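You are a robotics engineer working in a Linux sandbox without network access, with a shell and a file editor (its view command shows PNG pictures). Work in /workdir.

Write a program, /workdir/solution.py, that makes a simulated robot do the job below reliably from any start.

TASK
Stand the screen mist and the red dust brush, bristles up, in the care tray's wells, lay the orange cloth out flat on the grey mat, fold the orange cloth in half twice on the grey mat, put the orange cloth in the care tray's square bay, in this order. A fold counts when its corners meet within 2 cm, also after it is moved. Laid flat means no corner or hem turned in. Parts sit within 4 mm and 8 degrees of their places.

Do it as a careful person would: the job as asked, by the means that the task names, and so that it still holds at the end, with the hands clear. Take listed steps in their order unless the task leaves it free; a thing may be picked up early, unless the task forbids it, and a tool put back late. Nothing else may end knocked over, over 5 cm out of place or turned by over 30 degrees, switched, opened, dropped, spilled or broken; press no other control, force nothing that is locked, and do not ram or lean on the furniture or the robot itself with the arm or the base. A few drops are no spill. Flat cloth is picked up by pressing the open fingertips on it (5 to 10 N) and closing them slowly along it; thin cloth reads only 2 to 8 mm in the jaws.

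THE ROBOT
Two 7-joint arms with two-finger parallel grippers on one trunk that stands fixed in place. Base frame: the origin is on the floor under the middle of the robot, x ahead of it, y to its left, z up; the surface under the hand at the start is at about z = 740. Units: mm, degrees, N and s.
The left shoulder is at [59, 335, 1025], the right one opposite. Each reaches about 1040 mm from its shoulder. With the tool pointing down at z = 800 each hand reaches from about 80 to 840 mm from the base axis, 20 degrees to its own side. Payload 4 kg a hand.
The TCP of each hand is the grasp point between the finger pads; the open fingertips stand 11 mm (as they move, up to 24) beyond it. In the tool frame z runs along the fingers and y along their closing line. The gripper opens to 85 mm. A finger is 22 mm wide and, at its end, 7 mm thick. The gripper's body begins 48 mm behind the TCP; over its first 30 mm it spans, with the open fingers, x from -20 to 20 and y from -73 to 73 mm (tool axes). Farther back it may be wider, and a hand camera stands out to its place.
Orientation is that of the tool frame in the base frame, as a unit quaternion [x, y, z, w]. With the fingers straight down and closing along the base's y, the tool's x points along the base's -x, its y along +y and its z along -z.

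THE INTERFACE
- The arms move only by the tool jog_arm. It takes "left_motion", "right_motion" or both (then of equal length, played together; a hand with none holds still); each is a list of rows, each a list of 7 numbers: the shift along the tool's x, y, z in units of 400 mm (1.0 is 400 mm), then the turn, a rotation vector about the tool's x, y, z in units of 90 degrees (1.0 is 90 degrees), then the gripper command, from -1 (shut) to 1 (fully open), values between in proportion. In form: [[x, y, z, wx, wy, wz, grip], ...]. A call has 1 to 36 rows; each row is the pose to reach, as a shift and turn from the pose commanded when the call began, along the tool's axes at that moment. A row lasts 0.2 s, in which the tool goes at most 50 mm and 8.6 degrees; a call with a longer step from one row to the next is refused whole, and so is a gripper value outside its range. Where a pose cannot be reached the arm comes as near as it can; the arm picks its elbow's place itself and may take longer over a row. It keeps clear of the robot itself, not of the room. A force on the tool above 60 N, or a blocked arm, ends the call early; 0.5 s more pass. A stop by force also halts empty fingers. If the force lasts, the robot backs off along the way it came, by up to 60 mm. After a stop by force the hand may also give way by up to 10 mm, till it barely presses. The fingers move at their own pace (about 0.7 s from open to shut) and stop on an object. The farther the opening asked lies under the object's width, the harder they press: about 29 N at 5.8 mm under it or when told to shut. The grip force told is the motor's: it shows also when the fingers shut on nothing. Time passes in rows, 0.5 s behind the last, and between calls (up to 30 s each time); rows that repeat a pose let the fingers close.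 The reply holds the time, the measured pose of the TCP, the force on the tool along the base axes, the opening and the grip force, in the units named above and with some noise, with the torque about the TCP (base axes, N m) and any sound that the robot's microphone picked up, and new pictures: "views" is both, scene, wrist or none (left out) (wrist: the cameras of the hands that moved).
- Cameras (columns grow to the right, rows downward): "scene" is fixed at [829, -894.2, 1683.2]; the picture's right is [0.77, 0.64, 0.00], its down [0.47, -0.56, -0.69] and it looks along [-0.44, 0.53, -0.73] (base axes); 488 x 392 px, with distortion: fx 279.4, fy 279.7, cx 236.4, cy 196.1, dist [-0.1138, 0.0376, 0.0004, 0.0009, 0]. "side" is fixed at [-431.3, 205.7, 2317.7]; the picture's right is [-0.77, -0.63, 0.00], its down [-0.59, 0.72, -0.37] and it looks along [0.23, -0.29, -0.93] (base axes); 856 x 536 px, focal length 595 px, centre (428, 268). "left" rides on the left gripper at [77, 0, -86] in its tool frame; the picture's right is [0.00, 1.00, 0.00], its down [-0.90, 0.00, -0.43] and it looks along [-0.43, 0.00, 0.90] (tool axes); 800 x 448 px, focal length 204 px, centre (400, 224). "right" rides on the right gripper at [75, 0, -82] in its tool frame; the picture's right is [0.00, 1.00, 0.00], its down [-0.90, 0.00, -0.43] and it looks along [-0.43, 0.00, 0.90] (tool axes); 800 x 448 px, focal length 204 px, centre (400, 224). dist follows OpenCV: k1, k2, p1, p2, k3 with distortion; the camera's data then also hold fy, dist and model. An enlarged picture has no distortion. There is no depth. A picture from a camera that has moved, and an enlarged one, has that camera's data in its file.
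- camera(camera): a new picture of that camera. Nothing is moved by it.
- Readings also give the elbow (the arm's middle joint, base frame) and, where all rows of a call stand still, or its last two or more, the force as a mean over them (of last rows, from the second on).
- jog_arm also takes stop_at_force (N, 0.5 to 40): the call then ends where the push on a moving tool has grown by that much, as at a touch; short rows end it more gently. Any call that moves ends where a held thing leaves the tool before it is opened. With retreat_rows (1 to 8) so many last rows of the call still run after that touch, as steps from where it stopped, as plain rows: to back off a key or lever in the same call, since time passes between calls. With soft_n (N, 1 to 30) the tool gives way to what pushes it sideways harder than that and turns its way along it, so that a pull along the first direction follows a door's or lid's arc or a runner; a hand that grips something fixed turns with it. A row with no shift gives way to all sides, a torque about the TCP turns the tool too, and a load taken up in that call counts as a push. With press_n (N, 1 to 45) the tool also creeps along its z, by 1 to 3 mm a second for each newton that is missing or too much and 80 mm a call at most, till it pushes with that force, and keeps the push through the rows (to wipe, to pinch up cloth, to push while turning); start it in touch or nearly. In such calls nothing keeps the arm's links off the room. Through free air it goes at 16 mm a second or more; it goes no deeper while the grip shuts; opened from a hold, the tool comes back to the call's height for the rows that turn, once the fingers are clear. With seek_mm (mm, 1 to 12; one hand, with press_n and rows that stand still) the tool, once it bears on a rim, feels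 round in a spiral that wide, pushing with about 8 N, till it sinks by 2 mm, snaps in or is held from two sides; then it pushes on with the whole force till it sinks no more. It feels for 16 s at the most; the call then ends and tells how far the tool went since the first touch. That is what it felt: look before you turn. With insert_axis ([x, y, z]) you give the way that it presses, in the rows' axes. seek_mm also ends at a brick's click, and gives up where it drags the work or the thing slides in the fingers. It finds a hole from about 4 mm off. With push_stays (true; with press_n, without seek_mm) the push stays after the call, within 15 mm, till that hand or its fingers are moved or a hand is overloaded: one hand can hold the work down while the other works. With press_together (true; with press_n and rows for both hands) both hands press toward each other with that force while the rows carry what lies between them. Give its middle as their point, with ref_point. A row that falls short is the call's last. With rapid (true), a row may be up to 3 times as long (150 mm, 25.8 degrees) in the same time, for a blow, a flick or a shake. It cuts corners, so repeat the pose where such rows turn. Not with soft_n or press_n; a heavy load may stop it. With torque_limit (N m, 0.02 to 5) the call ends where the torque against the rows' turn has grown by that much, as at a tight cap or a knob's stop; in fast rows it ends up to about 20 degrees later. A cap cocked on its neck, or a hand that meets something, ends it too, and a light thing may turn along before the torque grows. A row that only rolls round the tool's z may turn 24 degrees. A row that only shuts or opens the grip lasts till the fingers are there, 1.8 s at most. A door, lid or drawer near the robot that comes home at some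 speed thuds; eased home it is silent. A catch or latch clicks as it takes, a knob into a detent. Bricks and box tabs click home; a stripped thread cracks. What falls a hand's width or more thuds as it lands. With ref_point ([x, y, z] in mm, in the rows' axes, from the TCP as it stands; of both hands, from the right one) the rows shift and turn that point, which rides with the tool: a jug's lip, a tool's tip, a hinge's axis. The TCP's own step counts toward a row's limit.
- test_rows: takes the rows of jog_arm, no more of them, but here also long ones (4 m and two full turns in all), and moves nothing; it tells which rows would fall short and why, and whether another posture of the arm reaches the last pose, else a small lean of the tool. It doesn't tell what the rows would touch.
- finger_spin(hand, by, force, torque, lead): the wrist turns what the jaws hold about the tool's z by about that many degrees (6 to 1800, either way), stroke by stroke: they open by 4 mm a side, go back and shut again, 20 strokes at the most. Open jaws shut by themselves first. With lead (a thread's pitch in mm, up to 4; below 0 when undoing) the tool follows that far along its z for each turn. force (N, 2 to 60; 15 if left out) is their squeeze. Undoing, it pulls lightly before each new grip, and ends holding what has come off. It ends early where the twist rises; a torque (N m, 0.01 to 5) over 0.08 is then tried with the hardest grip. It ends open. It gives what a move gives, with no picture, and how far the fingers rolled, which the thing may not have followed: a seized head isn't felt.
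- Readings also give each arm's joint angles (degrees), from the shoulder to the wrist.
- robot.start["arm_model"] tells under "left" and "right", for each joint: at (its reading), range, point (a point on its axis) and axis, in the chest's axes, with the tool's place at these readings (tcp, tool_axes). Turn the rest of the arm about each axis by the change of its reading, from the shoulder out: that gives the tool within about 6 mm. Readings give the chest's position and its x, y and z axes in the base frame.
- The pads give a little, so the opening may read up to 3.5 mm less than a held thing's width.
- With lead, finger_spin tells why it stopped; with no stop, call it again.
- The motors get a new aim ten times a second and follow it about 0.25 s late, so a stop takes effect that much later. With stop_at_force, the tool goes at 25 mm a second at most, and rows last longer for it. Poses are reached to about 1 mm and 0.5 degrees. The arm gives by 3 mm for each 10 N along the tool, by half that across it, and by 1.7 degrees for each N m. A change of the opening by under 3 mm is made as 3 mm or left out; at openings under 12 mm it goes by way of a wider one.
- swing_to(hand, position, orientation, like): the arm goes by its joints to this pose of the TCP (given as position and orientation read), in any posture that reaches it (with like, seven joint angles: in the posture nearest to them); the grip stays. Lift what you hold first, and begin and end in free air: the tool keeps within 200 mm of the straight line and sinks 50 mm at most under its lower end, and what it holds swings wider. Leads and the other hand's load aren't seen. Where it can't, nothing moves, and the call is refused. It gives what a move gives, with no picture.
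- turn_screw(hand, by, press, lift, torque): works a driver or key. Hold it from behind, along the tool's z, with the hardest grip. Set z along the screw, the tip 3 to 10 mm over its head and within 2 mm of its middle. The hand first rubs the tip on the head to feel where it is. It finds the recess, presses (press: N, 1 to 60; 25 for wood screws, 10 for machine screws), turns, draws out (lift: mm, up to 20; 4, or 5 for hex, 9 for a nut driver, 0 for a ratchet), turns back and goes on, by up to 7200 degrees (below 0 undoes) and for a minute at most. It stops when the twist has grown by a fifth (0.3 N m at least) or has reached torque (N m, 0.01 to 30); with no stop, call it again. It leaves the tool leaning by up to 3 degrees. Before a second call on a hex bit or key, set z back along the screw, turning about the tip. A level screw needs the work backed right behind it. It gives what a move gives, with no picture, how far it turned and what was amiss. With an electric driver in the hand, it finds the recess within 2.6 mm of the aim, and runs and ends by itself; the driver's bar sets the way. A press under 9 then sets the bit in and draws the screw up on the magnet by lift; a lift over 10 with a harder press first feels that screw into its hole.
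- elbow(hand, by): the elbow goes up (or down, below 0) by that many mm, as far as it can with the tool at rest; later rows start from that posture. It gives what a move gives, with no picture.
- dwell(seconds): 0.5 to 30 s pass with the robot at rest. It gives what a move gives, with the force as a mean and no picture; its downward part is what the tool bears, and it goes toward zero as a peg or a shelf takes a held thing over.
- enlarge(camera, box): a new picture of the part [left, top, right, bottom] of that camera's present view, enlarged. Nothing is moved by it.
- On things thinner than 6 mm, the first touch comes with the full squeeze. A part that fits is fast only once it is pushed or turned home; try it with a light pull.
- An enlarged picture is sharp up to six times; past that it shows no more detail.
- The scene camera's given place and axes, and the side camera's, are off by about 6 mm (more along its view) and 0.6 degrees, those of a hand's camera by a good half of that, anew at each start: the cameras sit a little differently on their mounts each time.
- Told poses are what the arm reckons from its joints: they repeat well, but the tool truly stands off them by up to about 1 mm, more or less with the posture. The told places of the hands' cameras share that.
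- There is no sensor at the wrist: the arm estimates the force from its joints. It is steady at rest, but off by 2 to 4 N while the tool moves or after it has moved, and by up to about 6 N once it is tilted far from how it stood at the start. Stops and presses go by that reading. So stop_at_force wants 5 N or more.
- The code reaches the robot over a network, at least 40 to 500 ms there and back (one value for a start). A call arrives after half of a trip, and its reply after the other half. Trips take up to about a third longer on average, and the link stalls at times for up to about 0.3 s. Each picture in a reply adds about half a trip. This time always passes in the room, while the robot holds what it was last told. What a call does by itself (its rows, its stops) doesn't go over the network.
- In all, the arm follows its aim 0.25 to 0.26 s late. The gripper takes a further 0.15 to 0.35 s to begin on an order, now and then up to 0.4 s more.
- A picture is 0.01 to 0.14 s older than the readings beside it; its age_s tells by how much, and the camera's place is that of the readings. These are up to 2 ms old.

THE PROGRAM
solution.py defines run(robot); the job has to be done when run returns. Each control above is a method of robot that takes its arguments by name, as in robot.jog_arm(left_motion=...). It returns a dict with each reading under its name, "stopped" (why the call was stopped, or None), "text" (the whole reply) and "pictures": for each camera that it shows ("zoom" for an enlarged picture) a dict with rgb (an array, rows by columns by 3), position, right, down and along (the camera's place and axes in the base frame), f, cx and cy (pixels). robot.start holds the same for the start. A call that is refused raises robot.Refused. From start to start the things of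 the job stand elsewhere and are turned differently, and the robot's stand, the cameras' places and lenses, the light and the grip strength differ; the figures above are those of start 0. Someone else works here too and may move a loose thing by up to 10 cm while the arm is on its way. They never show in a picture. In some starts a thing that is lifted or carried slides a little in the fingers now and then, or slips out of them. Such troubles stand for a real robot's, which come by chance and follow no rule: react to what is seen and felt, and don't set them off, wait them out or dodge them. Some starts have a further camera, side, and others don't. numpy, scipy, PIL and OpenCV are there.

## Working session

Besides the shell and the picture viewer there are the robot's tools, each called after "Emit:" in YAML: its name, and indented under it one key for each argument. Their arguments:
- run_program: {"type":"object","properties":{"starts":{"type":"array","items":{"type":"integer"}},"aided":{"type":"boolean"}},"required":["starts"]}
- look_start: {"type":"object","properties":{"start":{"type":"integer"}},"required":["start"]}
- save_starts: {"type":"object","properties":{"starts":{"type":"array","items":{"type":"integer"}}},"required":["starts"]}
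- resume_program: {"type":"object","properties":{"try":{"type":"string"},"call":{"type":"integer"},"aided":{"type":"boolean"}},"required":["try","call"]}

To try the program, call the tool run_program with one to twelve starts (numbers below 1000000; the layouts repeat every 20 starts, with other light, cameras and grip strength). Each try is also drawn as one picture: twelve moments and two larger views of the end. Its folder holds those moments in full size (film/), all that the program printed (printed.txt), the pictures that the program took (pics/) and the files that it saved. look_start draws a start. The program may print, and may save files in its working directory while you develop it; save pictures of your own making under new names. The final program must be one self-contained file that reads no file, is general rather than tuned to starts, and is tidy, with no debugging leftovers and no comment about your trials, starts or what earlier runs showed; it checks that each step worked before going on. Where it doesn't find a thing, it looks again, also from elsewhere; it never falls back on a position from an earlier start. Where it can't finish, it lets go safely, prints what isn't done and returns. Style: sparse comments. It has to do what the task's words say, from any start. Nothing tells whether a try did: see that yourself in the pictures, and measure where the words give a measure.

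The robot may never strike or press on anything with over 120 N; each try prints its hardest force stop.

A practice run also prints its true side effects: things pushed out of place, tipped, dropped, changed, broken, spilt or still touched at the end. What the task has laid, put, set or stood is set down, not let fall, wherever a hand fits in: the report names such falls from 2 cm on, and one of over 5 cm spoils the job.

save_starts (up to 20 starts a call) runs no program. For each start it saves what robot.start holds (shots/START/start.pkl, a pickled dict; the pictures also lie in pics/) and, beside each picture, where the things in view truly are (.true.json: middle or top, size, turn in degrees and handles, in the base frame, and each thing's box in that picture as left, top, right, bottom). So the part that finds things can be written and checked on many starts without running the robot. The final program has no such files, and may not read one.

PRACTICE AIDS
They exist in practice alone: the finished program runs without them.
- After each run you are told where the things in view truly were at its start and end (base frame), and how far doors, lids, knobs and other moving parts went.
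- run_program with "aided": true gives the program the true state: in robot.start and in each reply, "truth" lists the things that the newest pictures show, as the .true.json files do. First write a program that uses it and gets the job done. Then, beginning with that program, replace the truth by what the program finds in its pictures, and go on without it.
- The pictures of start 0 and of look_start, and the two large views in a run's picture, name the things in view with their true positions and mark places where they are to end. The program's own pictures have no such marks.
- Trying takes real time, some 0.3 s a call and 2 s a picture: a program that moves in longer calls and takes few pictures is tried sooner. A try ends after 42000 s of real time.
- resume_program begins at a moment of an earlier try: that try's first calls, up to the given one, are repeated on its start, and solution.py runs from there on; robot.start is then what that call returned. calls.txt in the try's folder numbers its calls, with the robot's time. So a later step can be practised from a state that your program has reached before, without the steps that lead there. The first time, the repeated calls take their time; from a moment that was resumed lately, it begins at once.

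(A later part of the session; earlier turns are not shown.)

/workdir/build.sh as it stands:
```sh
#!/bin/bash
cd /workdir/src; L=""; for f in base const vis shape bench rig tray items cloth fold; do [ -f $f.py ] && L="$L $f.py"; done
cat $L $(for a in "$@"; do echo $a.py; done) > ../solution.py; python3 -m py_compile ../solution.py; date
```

```bash
cd /workdir; ./build.sh dev blog exp16 guard; cat story.py
```

```text
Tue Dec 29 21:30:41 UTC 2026
import sys,re,glob
run=sys.argv[1]
for d in sorted(glob.glob(f'runs/{run}_start*'),key=lambda f:int(f.split('start')[1])):
    if len(sys.argv)>2 and d.split('start')[1] not in sys.argv[2:]: continue
    out=[];pend=[];n=0
    for l in open(d+'/log.txt'):
        l=l.strip()
        m=re.match(r'#(\d+)',l)
        if m: n=m[1]
        if l.startswith('VAR'): out.append(l)
        elif l.startswith('PINCH'): w=l.split(); pend.append(w[1][0]+str(int(float(l.split('span')[1].split()[0]))))
        elif l.startswith('>> pinch'): out.append('/'.join(pend)+('+' if 'True' in l else '-')+f'@{n}'); pend=[]
        elif l.startswith('>>'):
            w=l.split()
            if w[1] in('trail','lay_away','recover','smooth'): out.append(w[1].upper())
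            elif w[1]=='stretch': out.append('<'+w[2]+'>')
            elif w[-1]!='None': out.append(f'[{w[1]} {w[-1][0] if len(w)>2 else ""}]')
        elif '!!' in l: out.append('!'+n+'('+re.sub(r'.*\(row \d+: ','',l.split('!!')[1])[:22]+')')
        elif 'STOP' in l and 'held thing' not in l and 'stretch' not in l: out.append('STOP'+n)
        elif not m and re.match('[A-Z]{4}',l): out.append(l[:70])
    print(d.split('start')[1]+':',' '.join(out))
```

Emit:
run_program:
  starts: [0,1,3,4,5,8,10,11,12,14,16,19]
  aided: true

```text
start 0: the program ran to its end; ended at 261 s after 120 calls; force stops 0; side effects: microfibre is still touched; picture: runs/043_start0/film.png
truly, at the start (base frame, mm): screen mist middle [516.0, 294.0, 785.0], turned -87.0 degrees; red dust brush middle [508.0, 224.0, 768.0], turned 44.0 degrees; orange cloth middle [555.0, -303.0, 762.0], its own corners [[553.0, -313.0, 741.0], [534.0, -404.0, 741.0], [555.0, -283.0, 808.0], [616.0, -231.0, 741.0]], 27% lying open; grey mat top [668.0, -45.0, 740.0], turned -90.0 degrees; care tray's square bay top [657.0, 265.0, 744.0], turned -90.0 degrees; care tray middle [688.0, 265.0, 755.0], turned -90.0 degrees; white charging lead middle [767.0, -410.0, 742.0]
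truly, at the end (base frame, mm): screen mist middle [516.0, 294.0, 785.0], turned -87.0 degrees; red dust brush middle [508.0, 224.0, 768.0], turned 44.0 degrees; orange cloth middle [625.0, -113.0, 753.0], its own corners [[582.0, -98.0, 741.0], [603.0, -285.0, 766.0], [516.0, -74.0, 741.0], [704.0, 47.0, 762.0]], 41% lying open; grey mat top [668.0, -45.0, 740.0], turned -90.0 degrees; care tray's square bay top [657.0, 265.0, 744.0], turned -90.0 degrees; white charging lead middle [767.0, -410.0, 742.0]; small flat plug middle [866.0, -384.0, 744.0], turned -90.0 degrees; black charging lead middle [768.0, -534.0, 742.0]; wide plug middle [867.0, -436.0, 744.0], turned -90.0 degrees; round pin plug middle [870.0, -508.0, 744.0], turned -90.0 degrees; wide plug middle [867.0, -560.0, 744.0], turned -90.0 degrees; care tray middle [688.0, 265.0, 755.0], turned -90.0 degrees; white charging lead middle [768.0, -658.0, 742.0]; silver phone middle [1001.0, -405.0, 772.0], turned -90.0 degrees; purple phone middle [983.0, -490.0, 772.0], turned -90.0 degrees; small flat plug middle [866.0, -632.0, 744.0], turned -90.0 degrees

start 1: the program ran to its end; ended at 288 s after 140 calls; force stops 0; side effects: none; picture: runs/043_start1/film.png
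truly, at the start (base frame, mm): screen mist middle [346.0, 287.0, 785.0], turned -65.0 degrees; red dust brush middle [365.0, 223.0, 768.0], turned 102.0 degrees; orange cloth middle [401.0, -263.0, 764.0], its own corners [[405.0, -269.0, 740.0], [388.0, -363.0, 741.0], [408.0, -234.0, 778.0], [436.0, -170.0, 741.0]], 23% lying open; grey mat top [518.0, 5.0, 740.0], turned -90.0 degrees; care tray's square bay top [507.0, 315.0, 744.0], turned -90.0 degrees; white charging lead middle [617.0, -360.0, 742.0]; care tray middle [538.0, 315.0, 755.0], turned -90.0 degrees; small flat plug middle [716.0, -334.0, 744.0], turned -90.0 degrees; wide plug middle [717.0, -386.0, 744.0], turned -90.0 degrees; black charging lead middle [618.0, -484.0, 742.0]
truly, at the end (base frame, mm): screen mist middle [346.0, 287.0, 785.0], turned -65.0 degrees; red dust brush middle [365.0, 223.0, 768.0], turned 102.0 degrees; orange cloth middle [592.0, 39.0, 750.0], its own corners [[622.0, -50.0, 742.0], [621.0, -69.0, 741.0], [677.0, 31.0, 741.0], [701.0, 31.0, 741.0]], 32% lying open; grey mat top [518.0, 5.0, 740.0], turned -90.0 degrees; care tray's square bay top [507.0, 315.0, 744.0], turned -90.0 degrees; care tray middle [538.0, 315.0, 755.0], turned -90.0 degrees; white charging lead middle [617.0, -360.0, 742.0]

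start 3: the program ran to its end; ended at 278 s after 131 calls; force stops 0; side effects: none; picture: runs/043_start3/film.png
truly, at the start (base frame, mm): screen mist middle [472.0, 238.0, 785.0], turned -90.0 degrees; red dust brush middle [448.0, 188.0, 768.0], turned 5.0 degrees; orange cloth middle [508.0, -368.0, 767.0], its own corners [[520.0, -378.0, 741.0], [492.0, -467.0, 741.0], [503.0, -344.0, 788.0], [572.0, -273.0, 741.0]], 22% lying open; grey mat top [618.0, -95.0, 740.0], turned -90.0 degrees; care tray's square bay top [607.0, 215.0, 744.0], turned -90.0 degrees; care tray middle [638.0, 215.0, 755.0], turned -90.0 degrees; white charging lead middle [717.0, -460.0, 742.0]
truly, at the end (base frame, mm): screen mist middle [472.0, 238.0, 785.0], turned -90.0 degrees; red dust brush middle [448.0, 188.0, 768.0], turned 5.0 degrees; orange cloth middle [660.0, -97.0, 745.0], its own corners [[728.0, 47.0, 742.0], [529.0, 41.0, 753.0], [554.0, -248.0, 749.0], [695.0, -231.0, 742.0]], 73% lying open; grey mat top [618.0, -95.0, 740.0], turned -90.0 degrees; care tray's square bay top [607.0, 215.0, 744.0], turned -90.0 degrees; care tray middle [638.0, 215.0, 755.0], turned -90.0 degrees; small flat plug middle [816.0, -434.0, 744.0], turned -90.0 degrees; white charging lead middle [717.0, -460.0, 742.0]; wide plug middle [817.0, -486.0, 744.0], turned -90.0 degrees; silver phone middle [951.0, -455.0, 772.0], turned -90.0 degrees; round pin plug middle [820.0, -558.0, 744.0], turned -90.0 degrees; black charging lead middle [718.0, -584.0, 742.0]; purple phone middle [933.0, -540.0, 772.0], turned -90.0 degrees; wide plug middle [817.0, -610.0, 744.0], turned -90.0 degrees

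start 4: the program ran to its end; ended at 263 s after 115 calls; force stops 0; side effects: none; picture: runs/043_start4/film.png
truly, at the start (base frame, mm): screen mist middle [401.0, 405.0, 785.0], turned -83.0 degrees; red dust brush middle [393.0, 336.0, 768.0], turned 152.0 degrees; orange cloth middle [470.0, -209.0, 763.0], its own corners [[468.0, -224.0, 742.0], [460.0, -310.0, 741.0], [470.0, -178.0, 783.0], [483.0, -108.0, 741.0]], 22% lying open; grey mat top [568.0, 55.0, 740.0], turned -90.0 degrees; care tray's square bay top [557.0, 365.0, 744.0], turned -90.0 degrees; care tray middle [588.0, 365.0, 755.0], turned -90.0 degrees; white charging lead middle [667.0, -310.0, 742.0]
truly, at the end (base frame, mm): screen mist middle [401.0, 405.0, 785.0], turned -83.0 degrees; red dust brush middle [393.0, 336.0, 768.0], turned 152.0 degrees; orange cloth middle [622.0, 47.0, 744.0], its own corners [[641.0, 249.0, 744.0], [470.0, 22.0, 747.0], [652.0, -72.0, 770.0], [546.0, 53.0, 742.0]], 55% lying open; grey mat top [568.0, 55.0, 740.0], turned -90.0 degrees; care tray's square bay top [557.0, 371.0, 744.0], turned -91.0 degrees; care tray middle [587.0, 370.0, 755.0], turned -91.0 degrees; small flat plug middle [766.0, -284.0, 744.0], turned -90.0 degrees; white charging lead middle [667.0, -310.0, 742.0]; wide plug middle [767.0, -336.0, 744.0], turned -90.0 degrees; silver phone middle [901.0, -305.0, 772.0], turned -90.0 degrees; round pin plug middle [770.0, -408.0, 744.0], turned -90.0 degrees; black charging lead middle [667.0, -434.0, 742.0]; purple phone middle [883.0, -390.0, 772.0], turned -90.0 degrees; wide plug middle [767.0, -460.0, 744.0], turned -90.0 degrees; black phone middle [901.0, -472.0, 772.0], turned -90.0 degrees

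start 5: the program ran to its end; ended at 271 s after 126 calls; force stops 0; side effects: none; picture: runs/043_start5/film.png
truly, at the start (base frame, mm): screen mist middle [437.0, 275.0, 785.0], turned -89.0 degrees; red dust brush middle [459.0, 194.0, 768.0], turned -158.0 degrees; orange cloth middle [517.0, -360.0, 763.0], its own corners [[518.0, -371.0, 740.0], [524.0, -463.0, 741.0], [520.0, -332.0, 779.0], [542.0, -256.0, 741.0]], 23% lying open; grey mat top [618.0, -45.0, 740.0], turned -90.0 degrees; care tray's square bay top [607.0, 265.0, 744.0], turned -90.0 degrees; care tray middle [638.0, 265.0, 755.0], turned -90.0 degrees; white charging lead middle [717.0, -410.0, 742.0]; small flat plug middle [816.0, -384.0, 744.0], turned -90.0 degrees
truly, at the end (base frame, mm): screen mist middle [437.0, 275.0, 785.0], turned -89.0 degrees; red dust brush middle [459.0, 194.0, 768.0], turned -158.0 degrees; orange cloth middle [597.0, -13.0, 748.0], its own corners [[698.0, -46.0, 741.0], [669.0, 49.0, 741.0], [648.0, -107.0, 741.0], [649.0, -109.0, 744.0]], 35% lying open; grey mat top [618.0, -45.0, 740.0], turned -90.0 degrees; care tray's square bay top [607.0, 265.0, 744.0], turned -90.0 degrees; care tray middle [638.0, 265.0, 755.0], turned -90.0 degrees; white charging lead middle [717.0, -410.0, 742.0]

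start 8: the program ran to its end; ended at 264 s after 143 calls; force stops 0; side effects: none; picture: runs/043_start8/film.png
truly, at the start (base frame, mm): screen mist middle [463.0, 374.0, 785.0], turned 45.0 degrees; red dust brush middle [436.0, 273.0, 768.0], turned -87.0 degrees; orange cloth middle [511.0, -223.0, 764.0], its own corners [[523.0, -224.0, 741.0], [524.0, -322.0, 741.0], [491.0, -205.0, 803.0], [552.0, -113.0, 745.0]], 24% lying open; grey mat top [618.0, 55.0, 740.0], turned -90.0 degrees; care tray's square bay top [607.0, 365.0, 744.0], turned -90.0 degrees; care tray middle [638.0, 365.0, 755.0], turned -90.0 degrees
truly, at the end (base frame, mm): screen mist middle [463.0, 374.0, 785.0], turned 45.0 degrees; red dust brush middle [436.0, 273.0, 768.0], turned -87.0 degrees; orange cloth middle [612.0, 52.0, 741.0], its own corners [[751.0, -100.0, 745.0], [456.0, -91.0, 741.0], [471.0, 207.0, 741.0], [750.0, 177.0, 741.0]], 100% lying open; grey mat top [618.0, 55.0, 740.0], turned -90.0 degrees; care tray's square bay top [607.0, 365.0, 744.0], turned -90.0 degrees; care tray middle [638.0, 365.0, 755.0], turned -90.0 degrees; white charging lead middle [717.0, -310.0, 742.0]; small flat plug middle [816.0, -284.0, 744.0], turned -90.0 degrees; black charging lead middle [717.0, -434.0, 742.0]; wide plug middle [817.0, -336.0, 744.0], turned -90.0 degrees

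start 10: the program ran to its end; ended at 261 s after 117 calls; force stops 0; side effects: microfibre is still touched; picture: runs/043_start10/film.png
truly, at the start (base frame, mm): screen mist middle [450.0, 443.0, 785.0], turned -98.0 degrees; red dust brush middle [473.0, 342.0, 768.0], turned -94.0 degrees; orange cloth middle [500.0, -145.0, 760.0], its own corners [[501.0, -141.0, 741.0], [475.0, -230.0, 741.0], [453.0, -176.0, 778.0], [569.0, -111.0, 743.0]], 24% lying open; grey mat top [618.0, 105.0, 740.0], turned -90.0 degrees; care tray's square bay top [607.0, 415.0, 744.0], turned -90.0 degrees; care tray middle [638.0, 415.0, 755.0], turned -90.0 degrees; white charging lead middle [717.0, -260.0, 742.0]
truly, at the end (base frame, mm): screen mist middle [450.0, 443.0, 785.0], turned -98.0 degrees; red dust brush middle [473.0, 342.0, 768.0], turned -94.0 degrees; orange cloth middle [588.0, -16.0, 753.0], its own corners [[624.0, 155.0, 741.0], [550.0, 11.0, 741.0], [594.0, -147.0, 774.0], [535.0, 48.0, 741.0]], 33% lying open; grey mat top [618.0, 105.0, 740.0], turned -90.0 degrees; care tray's square bay top [607.0, 415.0, 744.0], turned -90.0 degrees; white charging lead middle [717.0, -260.0, 742.0]; small flat plug middle [816.0, -234.0, 744.0], turned -90.0 degrees; wide plug middle [817.0, -286.0, 744.0], turned -90.0 degrees; black charging lead middle [717.0, -384.0, 742.0]; round pin plug middle [820.0, -358.0, 744.0], turned -90.0 degrees; wide plug middle [817.0, -410.0, 744.0], turned -90.0 degrees; silver phone middle [951.0, -255.0, 772.0], turned -90.0 degrees; care tray middle [638.0, 415.0, 755.0], turned -90.0 degrees; white charging lead middle [717.0, -508.0, 742.0]; purple phone middle [933.0, -340.0, 772.0],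 turned -90.0 degrees; small flat plug middle [816.0, -482.0, 744.0], turned -90.0 degrees

start 11: the program ran to its end; ended at 302 s after 129 calls; force stops 0; side effects: none; picture: runs/043_start11/film.png
truly, at the start (base frame, mm): screen mist middle [463.0, 385.0, 785.0], turned -91.0 degrees; red dust brush middle [453.0, 301.0, 768.0], turned -123.0 degrees; orange cloth middle [516.0, -228.0, 765.0], its own corners [[563.0, -239.0, 741.0], [578.0, -310.0, 742.0], [523.0, -186.0, 792.0], [517.0, -140.0, 748.0]], 25% lying open; grey mat top [618.0, 55.0, 740.0], turned -90.0 degrees; care tray's square bay top [607.0, 365.0, 744.0], turned -90.0 degrees; care tray middle [638.0, 365.0, 755.0], turned -90.0 degrees
truly, at the end (base frame, mm): screen mist middle [463.0, 385.0, 785.0], turned -91.0 degrees; red dust brush middle [453.0, 301.0, 768.0], turned -123.0 degrees; orange cloth middle [561.0, 46.0, 745.0], its own corners [[475.0, -150.0, 741.0], [664.0, 48.0, 748.0], [519.0, 248.0, 741.0], [688.0, 29.0, 744.0]], 44% lying open; grey mat top [618.0, 55.0, 740.0], turned -90.0 degrees; care tray's square bay top [607.0, 365.0, 744.0], turned -90.0 degrees; care tray middle [638.0, 365.0, 755.0], turned -90.0 degrees; white charging lead middle [717.0, -310.0, 742.0]; small flat plug middle [816.0, -284.0, 744.0], turned -90.0 degrees; black charging lead middle [717.0, -434.0, 742.0]; wide plug middle [817.0, -336.0, 744.0], turned -90.0 degrees; round pin plug middle [820.0, -408.0, 744.0], turned -90.0 degrees

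start 12: the program ran to its end; ended at 275 s after 127 calls; force stops 0; side effects: none; picture: runs/043_start12/film.png
truly, at the start (base frame, mm): screen mist middle [416.0, 326.0, 785.0], turned -89.0 degrees; red dust brush middle [416.0, 279.0, 768.0], turned -179.0 degrees; orange cloth middle [482.0, -245.0, 763.0], its own corners [[487.0, -262.0, 741.0], [497.0, -355.0, 741.0], [460.0, -214.0, 783.0], [496.0, -135.0, 741.0]], 23% lying open; grey mat top [568.0, 5.0, 740.0], turned -90.0 degrees; care tray's square bay top [557.0, 315.0, 744.0], turned -90.0 degrees; care tray middle [588.0, 315.0, 755.0], turned -90.0 degrees; white charging lead middle [667.0, -360.0, 742.0]
truly, at the end (base frame, mm): screen mist middle [416.0, 326.0, 785.0], turned -89.0 degrees; red dust brush middle [416.0, 279.0, 768.0], turned -179.0 degrees; orange cloth middle [583.0, 4.0, 743.0], its own corners [[440.0, 146.0, 741.0], [728.0, 145.0, 741.0], [674.0, -115.0, 786.0], [437.0, -135.0, 741.0]], 89% lying open; grey mat top [568.0, 5.0, 740.0], turned -90.0 degrees; care tray's square bay top [557.0, 315.0, 744.0], turned -90.0 degrees; care tray middle [588.0, 315.0, 755.0], turned -90.0 degrees; white charging lead middle [667.0, -360.0, 742.0]; small flat plug middle [766.0, -334.0, 744.0], turned -90.0 degrees; wide plug middle [767.0, -386.0, 744.0], turned -90.0 degrees; black charging lead middle [668.0, -484.0, 742.0]

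start 14: the program ran to its end; ended at 265 s after 122 calls; force stops 0; side effects: none; picture: runs/043_start14/film.png
truly, at the start (base frame, mm): screen mist middle [552.0, 348.0, 785.0], turned 26.0 degrees; red dust brush middle [557.0, 263.0, 768.0], turned 119.0 degrees; orange cloth middle [627.0, -288.0, 766.0], its own corners [[624.0, -288.0, 741.0], [608.0, -381.0, 741.0], [676.0, -292.0, 782.0], [683.0, -174.0, 741.0]], 22% lying open; grey mat top [718.0, 5.0, 740.0], turned -90.0 degrees; care tray's square bay top [707.0, 315.0, 744.0], turned -90.0 degrees; care tray middle [738.0, 315.0, 755.0], turned -90.0 degrees
truly, at the end (base frame, mm): screen mist middle [552.0, 348.0, 785.0], turned 26.0 degrees; red dust brush middle [557.0, 263.0, 768.0], turned 119.0 degrees; orange cloth middle [775.0, 2.0, 746.0], its own corners [[821.0, 158.0, 741.0], [655.0, -33.0, 757.0], [835.0, -190.0, 741.0], [658.0, 16.0, 758.0]], 45% lying open; grey mat top [718.0, 5.0, 740.0], turned -90.0 degrees; care tray's square bay top [707.0, 315.0, 744.0], turned -90.0 degrees; care tray middle [738.0, 315.0, 755.0], turned -90.0 degrees

start 16: the program ran to its end; ended at 264 s after 124 calls; force stops 0; side effects: none; picture: runs/043_start16/film.png
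truly, at the start (base frame, mm): screen mist middle [402.0, 301.0, 785.0], turned -150.0 degrees; red dust brush middle [409.0, 234.0, 768.0], turned 106.0 degrees; orange cloth middle [466.0, -328.0, 764.0], its own corners [[470.0, -333.0, 741.0], [511.0, -422.0, 741.0], [490.0, -287.0, 792.0], [457.0, -211.0, 741.0]], 23% lying open; grey mat top [568.0, -45.0, 740.0], turned -90.0 degrees; care tray's square bay top [557.0, 265.0, 744.0], turned -90.0 degrees; care tray middle [588.0, 265.0, 755.0], turned -90.0 degrees; white charging lead middle [667.0, -410.0, 742.0]; small flat plug middle [766.0, -384.0, 744.0], turned -90.0 degrees; wide plug middle [767.0, -436.0, 744.0], turned -90.0 degrees; black charging lead middle [667.0, -534.0, 742.0]; round pin plug middle [770.0, -508.0, 744.0], turned -90.0 degrees; silver phone middle [901.0, -405.0, 772.0], turned -90.0 degrees
truly, at the end (base frame, mm): screen mist middle [402.0, 301.0, 785.0], turned -150.0 degrees; red dust brush middle [409.0, 234.0, 768.0], turned 106.0 degrees; orange cloth middle [585.0, -45.0, 742.0], its own corners [[442.0, -193.0, 741.0], [444.0, 102.0, 743.0], [683.0, 102.0, 741.0], [674.0, -193.0, 741.0]], 90% lying open; grey mat top [568.0, -45.0, 740.0], turned -90.0 degrees; care tray's square bay top [557.0, 265.0, 744.0], turned -90.0 degrees; care tray middle [588.0, 265.0, 755.0], turned -90.0 degrees; small flat plug middle [766.0, -384.0, 744.0], turned -90.0 degrees; white charging lead middle [667.0, -410.0, 742.0]; wide plug middle [767.0, -436.0, 744.0], turned -90.0 degrees; silver phone middle [901.0, -405.0, 772.0], turned -90.0 degrees; round pin plug middle [770.0, -508.0, 744.0], turned -90.0 degrees; black charging lead middle [667.0, -534.0, 742.0];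 purple phone middle [883.0, -490.0, 772.0], turned -90.0 degrees; wide plug middle [767.0, -560.0, 744.0], turned -90.0 degrees

start 19: the program ran to its end; ended at 271 s after 106 calls; force stops 0; side effects: none; picture: runs/043_start19/film.png
truly, at the start (base frame, mm): screen mist middle [419.0, 437.0, 785.0], turned -11.0 degrees; red dust brush middle [418.0, 357.0, 768.0], turned -87.0 degrees; orange cloth middle [439.0, -175.0, 767.0], its own corners [[459.0, -199.0, 741.0], [444.0, -273.0, 741.0], [441.0, -148.0, 787.0], [489.0, -86.0, 741.0]], 22% lying open; grey mat top [568.0, 105.0, 740.0], turned -90.0 degrees; care tray's square bay top [557.0, 415.0, 744.0], turned -90.0 degrees; care tray middle [588.0, 415.0, 755.0], turned -90.0 degrees
truly, at the end (base frame, mm): screen mist middle [419.0, 437.0, 785.0], turned -11.0 degrees; red dust brush middle [418.0, 357.0, 768.0], turned -87.0 degrees; orange cloth middle [603.0, 103.0, 750.0], its own corners [[703.0, 256.0, 744.0], [663.0, 13.0, 740.0], [523.0, 14.0, 741.0], [469.0, 235.0, 744.0]], 63% lying open; grey mat top [568.0, 105.0, 740.0], turned -90.0 degrees; care tray's square bay top [557.0, 415.0, 744.0], turned -90.0 degrees; care tray middle [588.0, 415.0, 755.0], turned -90.0 degrees; small flat plug middle [766.0, -234.0, 744.0], turned -90.0 degrees; white charging lead middle [667.0, -260.0, 742.0]; wide plug middle [767.0, -286.0, 744.0], turned -90.0 degrees; silver phone middle [901.0, -255.0, 772.0], turned -90.0 degrees; round pin plug middle [770.0, -358.0, 744.0], turned -90.0 degrees; black charging lead middle [667.0, -384.0, 742.0]; purple phone middle [883.0, -340.0, 772.0], turned -90.0 degrees; wide plug middle [767.0, -410.0, 744.0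], turned -90.0 degrees
```

```bash
cd /workdir; sed -i "s/out.append(l\[:70\])/out.append(l.split(' box')[0].replace('OPEN ','o')[:60])/" story.py; python3 story.py 043
```

```text
0: o23/27 r51-@27 o24/27 r66+@36 TRAIL o42/43 l51+@45 <279.86> LAY_AWAY [open_up ] o44/48 l51/r51+@58 <291.12> LAY_AWAY o37/37 r51+@72 TRAIL o24/26 l51+@81 <285.3> LAY_AWAY [open_up ] o28/32 r51+@95 TRAIL o31/34 l51+@104 <249.73> LAY_AWAY [open_up ] o37/40 r51+@118 TRAIL GIVEUP cap
1: o20/23 r51+@23 TRAIL o47/48 l51+@32 <309.62> LAY_AWAY [open_up ] o51/53 l51/r51+@45 <272.17> LAY_AWAY o69/70 l51/r51+@58 <281.61> LAY_AWAY o85/88 l51/r51+@71 <281.84> LAY_AWAY o87/89 l51/r51+@84 <280.51> o91/92 o98/100 o99/100 SMOOTH FLAT [[651, -165, 741], [355, -152, 747], [369, 144, 741], [ l46/r46+@116 [fold_once T] o49/51 FOLD1 [1, 6] l46/r46+@131 [fold_again T] o29/32 FOLD2 128 [[622, -50, 742], [621, -69, 741], [677, 31, 741],
3: o19/22 r51+@23 TRAIL o48/51 l51+@32 <323.49> LAY_AWAY [open_up ] o59/62 l51/r51+@45 <243.77> o69/73 l51/r51+@61 <232.12> LAY_AWAY o59/64 l51/r51+@74 <219.8> LAY_AWAY o47/52 l51/r51+@87 <236.69> LAY_AWAY o53/56 l51/r51+@100 <209.95> LAY_AWAY o55/59 l51/r51+@113 <239.59> LAY_AWAY o67/70 l51/r51+@126 <270.92> LAY_AWAY GIVEUP cap
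4: o19/22 r51+@23 RECOVER o25/30 r51-@33 o25/30 r66-@46 o24/28 r80+@55 TRAIL o26/27 l51+@64 <206.2> LAY_AWAY [open_up ] o38/41 r51+@78 TRAIL o30/33 l51+@87 <262.7> LAY_AWAY [open_up ] o36/40 r51+@101 TRAIL o29/32 l51+@110 <304.21> LAY_AWAY [open_up ] GIVEUP cap
5: o20/23 r51+@23 TRAIL o35/37 l51+@32 <230.83> LAY_AWAY [open_up ] o63/65 l51/r51+@45 <352.58> LAY_AWAY o45/48 l51/r51+@58 <279.55> LAY_AWAY o64/66 l51/r51+@71 <277.2> o96/100 o98/100 o98/100 SMOOTH FLAT [[765, 104, 742], [466, 104, 741], [465, -194, 741], [7 l46/r46+@102 [fold_once T] o49/51 FOLD1 [6, 3] l46/r46+@117 SLIPPED RECOVER o32/35
8: o22/24 r51+@23 TRAIL o47/47 l51+@32 <311.04> LAY_AWAY [open_up ] o50/51 l51/r51-@49 o45/47 l66/r66+@57 <259.52> LAY_AWAY o71/73 l51/r51+@70 <279.73> o89/91 o93/96 o95/98 SMOOTH o97/100 o98/100 SMOOTH l51/r51+@114 <279.58> o94/96 o98/100 o98/100 SMOOTH GIVEUP cap
10: o20/24 r51+@23 TRAIL o29/30 l51+@32 <186.29> LAY_AWAY [open_up ] o26/28 r51+@46 TRAIL o30/33 l51+@55 <337.62> LAY_AWAY [open_up ] o36/40 r51+@69 TRAIL o28/30 l51+@78 <289.14> LAY_AWAY [open_up ] o36/40 r51+@92 TRAIL o28/30 l51+@101 <285.55> LAY_AWAY [open_up ] o38/43 r51+@115 TRAIL GIVEUP cap
11: o23/25 r51-@27 o23/24 r66-@41 o23/24 r80+@50 TRAIL o23/24 l51+@59 <205.92> LAY_AWAY [open_up ] o23/27 r51+@73 RECOVER o32/36 r51+@86 TRAIL o32/34 l51+@95 <307.47> LAY_AWAY [open_up ] o50/53 l51/r51+@108 <264.24> LAY_AWAY o45/48 l51/r51+@121 <375.96> GIVEUP cap
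12: o19/23 r51+@23 TRAIL o32/34 l51+@32 <247.44> LAY_AWAY [open_up ] o59/62 l51/r51+@45 <285.01> o63/67 l51/r51+@61 <278.13> LAY_AWAY o80/84 l51/r51+@74 <256.66> LAY_AWAY o78/82 l51/r51+@87 <282.31> o88/92 l51/r51+@103 <282.13> o89/92 l51/r51+@119 <280.32> GIVEUP cap
14: o19/22 r51+@23 TRAIL o29/31 l51+@32 <325.87> LAY_AWAY [open_up ] o39/42 r51+@46 TRAIL o37/39 l51+@55 <365.2> LAY_AWAY [open_up ] o40/43 r51+@69 TRAIL o37/40 l51+@78 <344.57> LAY_AWAY [open_up ] o51/54 l51/r51+@91 <376.06> LAY_AWAY o41/44 !108(joint 4 at its end (1 ) r51-@109 o41/44 !121(joint 4 at its end (1 ) r66-@122 GIVEUP cap
16: o21/23 r51+@23 TRAIL o37/39 l51+@32 <317.16> LAY_AWAY [open_up ] o57/60 l51/r51+@45 <271.69> o81/85 l51/r51+@61 <279.2> LAY_AWAY o85/89 l51/r51+@74 <274.22> o84/88 l51/r51+@90 <279.19> LAY_AWAY o85/88 l51/r51+@103 <284.27> o88/91 l51/r51+@119 <278.68> LAY_AWAY GIVEUP cap
19: o20/22 r51+@23 TRAIL o34/33 l51+@32 <247.88> LAY_AWAY [open_up ] o37/40 r51+@46 TRAIL o32/32 l51+@55 <330.69> LAY_AWAY [open_up ] o28/33 r51+@69 TRAIL o33/34 l51+@78 <292.03> LAY_AWAY [open_up ] o35/38 r51+@92 TRAIL o42/43 l51+@101 <215.04> LAY_AWAY [open_up ] GIVEUP cap
```

```bash
cd /workdir; python3 tmp/v4.py 043 8 250 0 10 14 19
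```

```text
35
```

View /workdir/tmp/a.png

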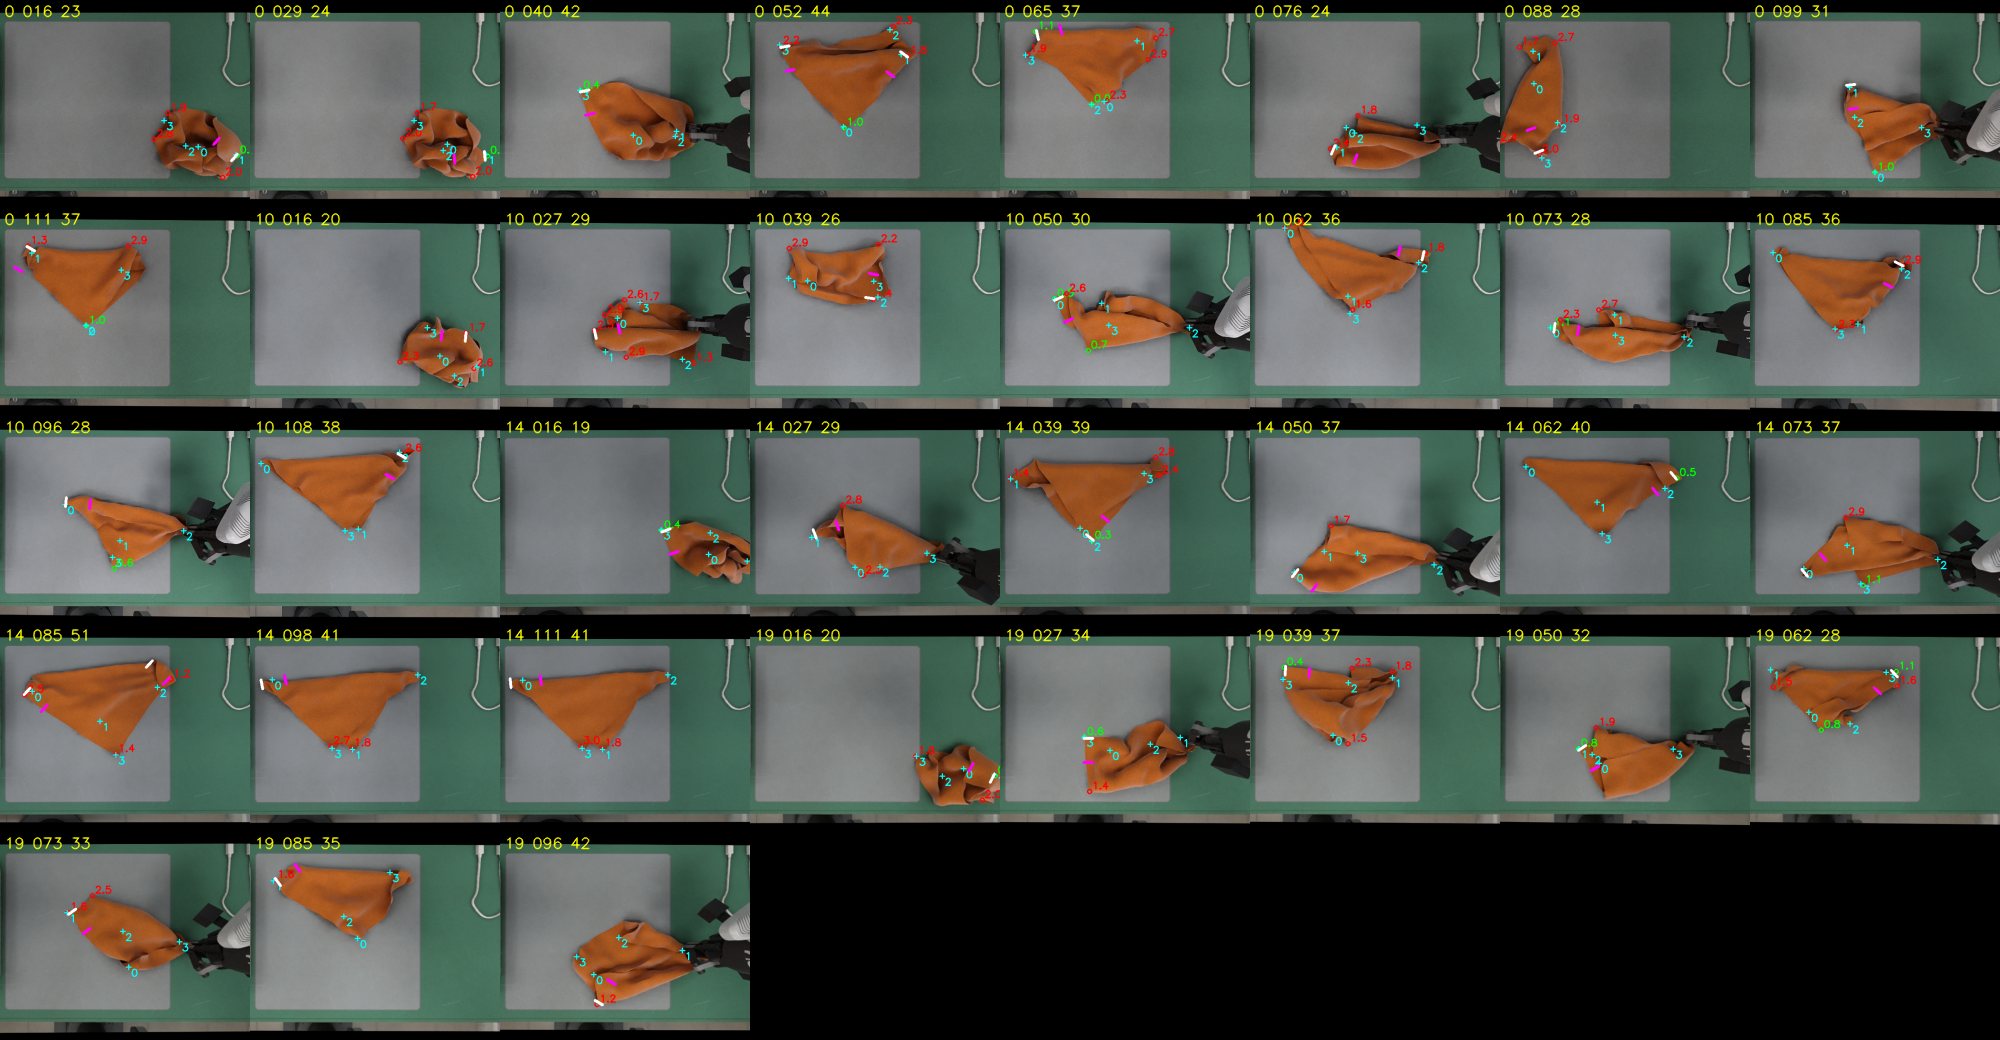

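```bash
cd /workdir && wc -l src/*.py | grep -v resume && cat build.sh && cat src/base.py src/const.py
```

```text
  174 src/base.py
   78 src/bench.py
   31 src/blog.py
  355 src/cloth.py
   11 src/const.py
   49 src/dev.py
   22 src/exp1.py
   16 src/exp10.py
    9 src/exp11.py
    6 src/exp12.py
   44 src/exp13.py
   18 src/exp14.py
   26 src/exp15.py
   23 src/exp16.py
   12 src/exp2.py
   19 src/exp3.py
   17 src/exp4.py
   32 src/exp5.py
   58 src/exp6.py
   65 src/exp7.py
   74 src/exp8.py
   89 src/exp9.py
  105 src/fold.py
    6 src/guard.py
   75 src/rig.py
  101 src/shape.py
   10 src/t.py
  135 src/vis.py
   71 src/xlib.py
 1748 total
#!/bin/bash
cd /workdir/src; L=""; for f in base const vis shape bench rig tray items cloth fold; do [ -f $f.py ] && L="$L $f.py"; done
cat $L $(for a in "$@"; do echo $a.py; done) > ../solution.py; python3 -m py_compile ../solution.py; date
import cv2
import numpy as np
from scipy import ndimage, optimize
from scipy.spatial.transform import Rotation

HANDS = ("left", "right")
SIDE = {"left": 1.0, "right": -1.0}
UP = np.array([0.0, 0.0, 1.0])


def vec(*a):
    return np.array(a, float)


def norm(v):
    return float(np.linalg.norm(v))


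def unit(v):
    return np.asarray(v, float) / max(norm(v), 1e-9)


def at(xy, z):
    return vec(xy[0], xy[1], z)


def heading(v):
    return float(np.degrees(np.arctan2(v[1], v[0])))


def toward(angle):
    return vec(np.cos(np.radians(angle)), np.sin(np.radians(angle)))


def wrap(angle, period=360.0):
    return (angle + period / 2) % period - period / 2


def turn_of(tilt):
    """Tool rotation for (yaw, pitch, roll); all zero is fingers down with the camera on the far side."""
    yaw, pitch, roll = (tuple(tilt) + (0.0, 0.0))[:3]
    return Rotation.from_euler("ZXY", [yaw, roll, -pitch], degrees=True) * Rotation.from_euler("x", np.pi)


def tilt_of(rotation):
    yaw, roll, pitch = (rotation * Rotation.from_euler("x", np.pi)).as_euler("ZXY", degrees=True)
    return vec(yaw, -pitch, roll)


class Arm:
    """Kinematics of one arm, from the model that the robot gives."""

    def __init__(self, start, hand):
        model = start["arm_model"][hand]
        chest, axes = np.array(start["chest position"]), np.array(start["chest axes"])
        self.zero = np.array(model["at"])
        self.range = np.array(model["range"])
        self.points = np.array(model["point"]) @ axes + chest
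        self.axes = np.array(model["axis"]) @ axes
        self.tcp = np.array(model["tcp"]) @ axes + chest
        self.tool = (np.array(model["tool_axes"]) @ axes).T
        self.shoulder = self.points[1]
        self.length = norm(self.points[3] - self.points[1]) + norm(self.points[5] - self.points[3])
        self.hand_length = norm(self.tcp - self.points[5])
        self.home = vec(0, 25, 0, 90, 0, 65, 0)

    def forward(self, joints):
        p, tool = self.tcp, self.tool
        turns = Rotation.from_rotvec(self.axes * (joints - self.zero)[:, None], degrees=True).as_matrix()
        for point, turn in zip(self.points[::-1], turns[::-1]):
            p, tool = point + turn @ (p - point), turn @ tool
        return p, tool

    def posture(self, p, tilt):
        """Joint angles near the home posture for a pose, and the miss in mm."""
        goal = turn_of(tilt).as_matrix()

        def miss(q):
            tcp, tool = self.forward(q)
            return np.r_[tcp - p, 200 * (tool - goal).ravel(), 0.02 * (q - self.home)]

        fit = optimize.least_squares(miss, self.home, bounds=(self.range[:, 0] + 2, self.range[:, 1] - 2), max_nfev=40)
        return fit.x, norm(fit.fun[:12])

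    def slack(self, p, tilt):
        """How much farther the arm could stretch at this pose."""
        return self.length - norm(p - turn_of(tilt).apply([0, 0, self.hand_length]) - self.shoulder)


class Rig:
    """Moves the hands to poses in the base frame and keeps the newest readings."""

    def __init__(self, robot):
        self.robot = robot
        self.now = dict(robot.start)
        self.arms = {h: Arm(robot.start, h) for h in HANDS}
        self.opening = {h: 0.0 if self.now[h + "_grip_force"] > 5 else min(85.0, self.width(h)) for h in HANDS}

    def call(self, name, **kw):
        reply = getattr(self.robot, name)(**kw)
        self.now.update(reply)
        return reply

    def pos(self, h):
        return np.array(self.now[h + "_position"], float)

    def rot(self, h):
        return Rotation.from_quat(self.now[h + "_orientation"])

    def tilt(self, h):
        yaw, pitch, roll = tilt_of(self.rot(h))
        return vec(wrap(yaw + 45 * SIDE[h]) - 45 * SIDE[h], pitch, roll)

    def width(self, h):
        return self.now[h + "_grip_width"]

    def force(self, h):
        return np.array(self.now[h + "_contact_force"], float)

    def swing(self, h, p, tilt):
        joints, _ = self.arms[h].posture(p, tilt)
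        try:
            self.call("swing_to", hand=h, position=p.tolist(), orientation=turn_of(tilt).as_quat().tolist(),
                      like=joints.tolist())
        except self.robot.Refused:
            return False
        return norm(self.pos(h) - p) < 20

    def plan(self, paths, step, turn):
        """Cuts paths of (position, tilt, opening) into rows that the hands play together; None keeps a value."""
        last = {h: (self.pos(h), self.tilt(h), self.opening[h]) for h in paths}
        out = {h: [] for h in paths}
        for i in range(max(len(path) for path in paths.values())):
            goal, count = {}, 1
            for h, path in paths.items():
                p, tilt, w = (tuple(path[min(i, len(path) - 1)]) + (None, None))[:3]
                p = last[h][0] if p is None else p
                tilt = last[h][1] if tilt is None else np.r_[tilt, 0, 0][:3]
                goal[h] = (p, tilt, last[h][2] if w is None else w)
                change = np.abs(tilt - last[h][1])
                count = max(count, norm(p - last[h][0]) / step, (np.hypot(*change[:2]) + change[2]) / turn)
            shares = np.linspace(0, 1, int(np.ceil(count)) + 1)[1:]
            for h in paths:
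                (p0, t0, _), (p1, t1, w) = last[h], goal[h]
                out[h] += [(p0 + (p1 - p0) * s, t0 + (t1 - t0) * s, w) for s in shares]
            last = goal
        return out

    def run(self, paths, step=48.0, turn=8.2, hold=0, **kw):
        """Plays the paths; tells whether every hand got to the end of its own."""
        plan = {h: rows + rows[-1:] * hold for h, rows in self.plan(paths, step, turn).items()}
        for i in range(0, len(next(iter(plan.values()))), 36):
            motions = {}
            for h, rows in plan.items():
                p0, back = self.pos(h), self.rot(h).inv()
                motions[h + "_motion"] = [np.r_[back.apply(p - p0) / 400,
                                                (back * turn_of(tilt)).as_rotvec(degrees=True) / 90,
                                                np.clip(w / 42.5 - 1, -1, 1)].tolist()
                                          for p, tilt, w in rows[i:i + 36]]
            try:
                reply = self.call("jog_arm", **motions, **kw)
            except self.robot.Refused:
                return False
            arrived = not reply["stopped"]
            for h, rows in plan.items():
                p, tilt, self.opening[h] = rows[i:i + 36][-1]
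                off = np.degrees((self.rot(h).inv() * turn_of(tilt)).magnitude())
                arrived &= "press_n" in kw or (norm(self.pos(h) - p) < 8 and off < 4)
            if not arrived:
                return False
        return True

    def go(self, h, p=None, tilt=None, w=None, **kw):
        return self.run({h: [(p, tilt, w)]}, **kw)


BENCH_Z = 740.0
MAT_HALF = vec(190, 200)
CLOTH = 298.0
SPANS = (51.0, 66.0, 80.0)
ROUNDS = 40


class GiveUp(Exception):
    pass
```

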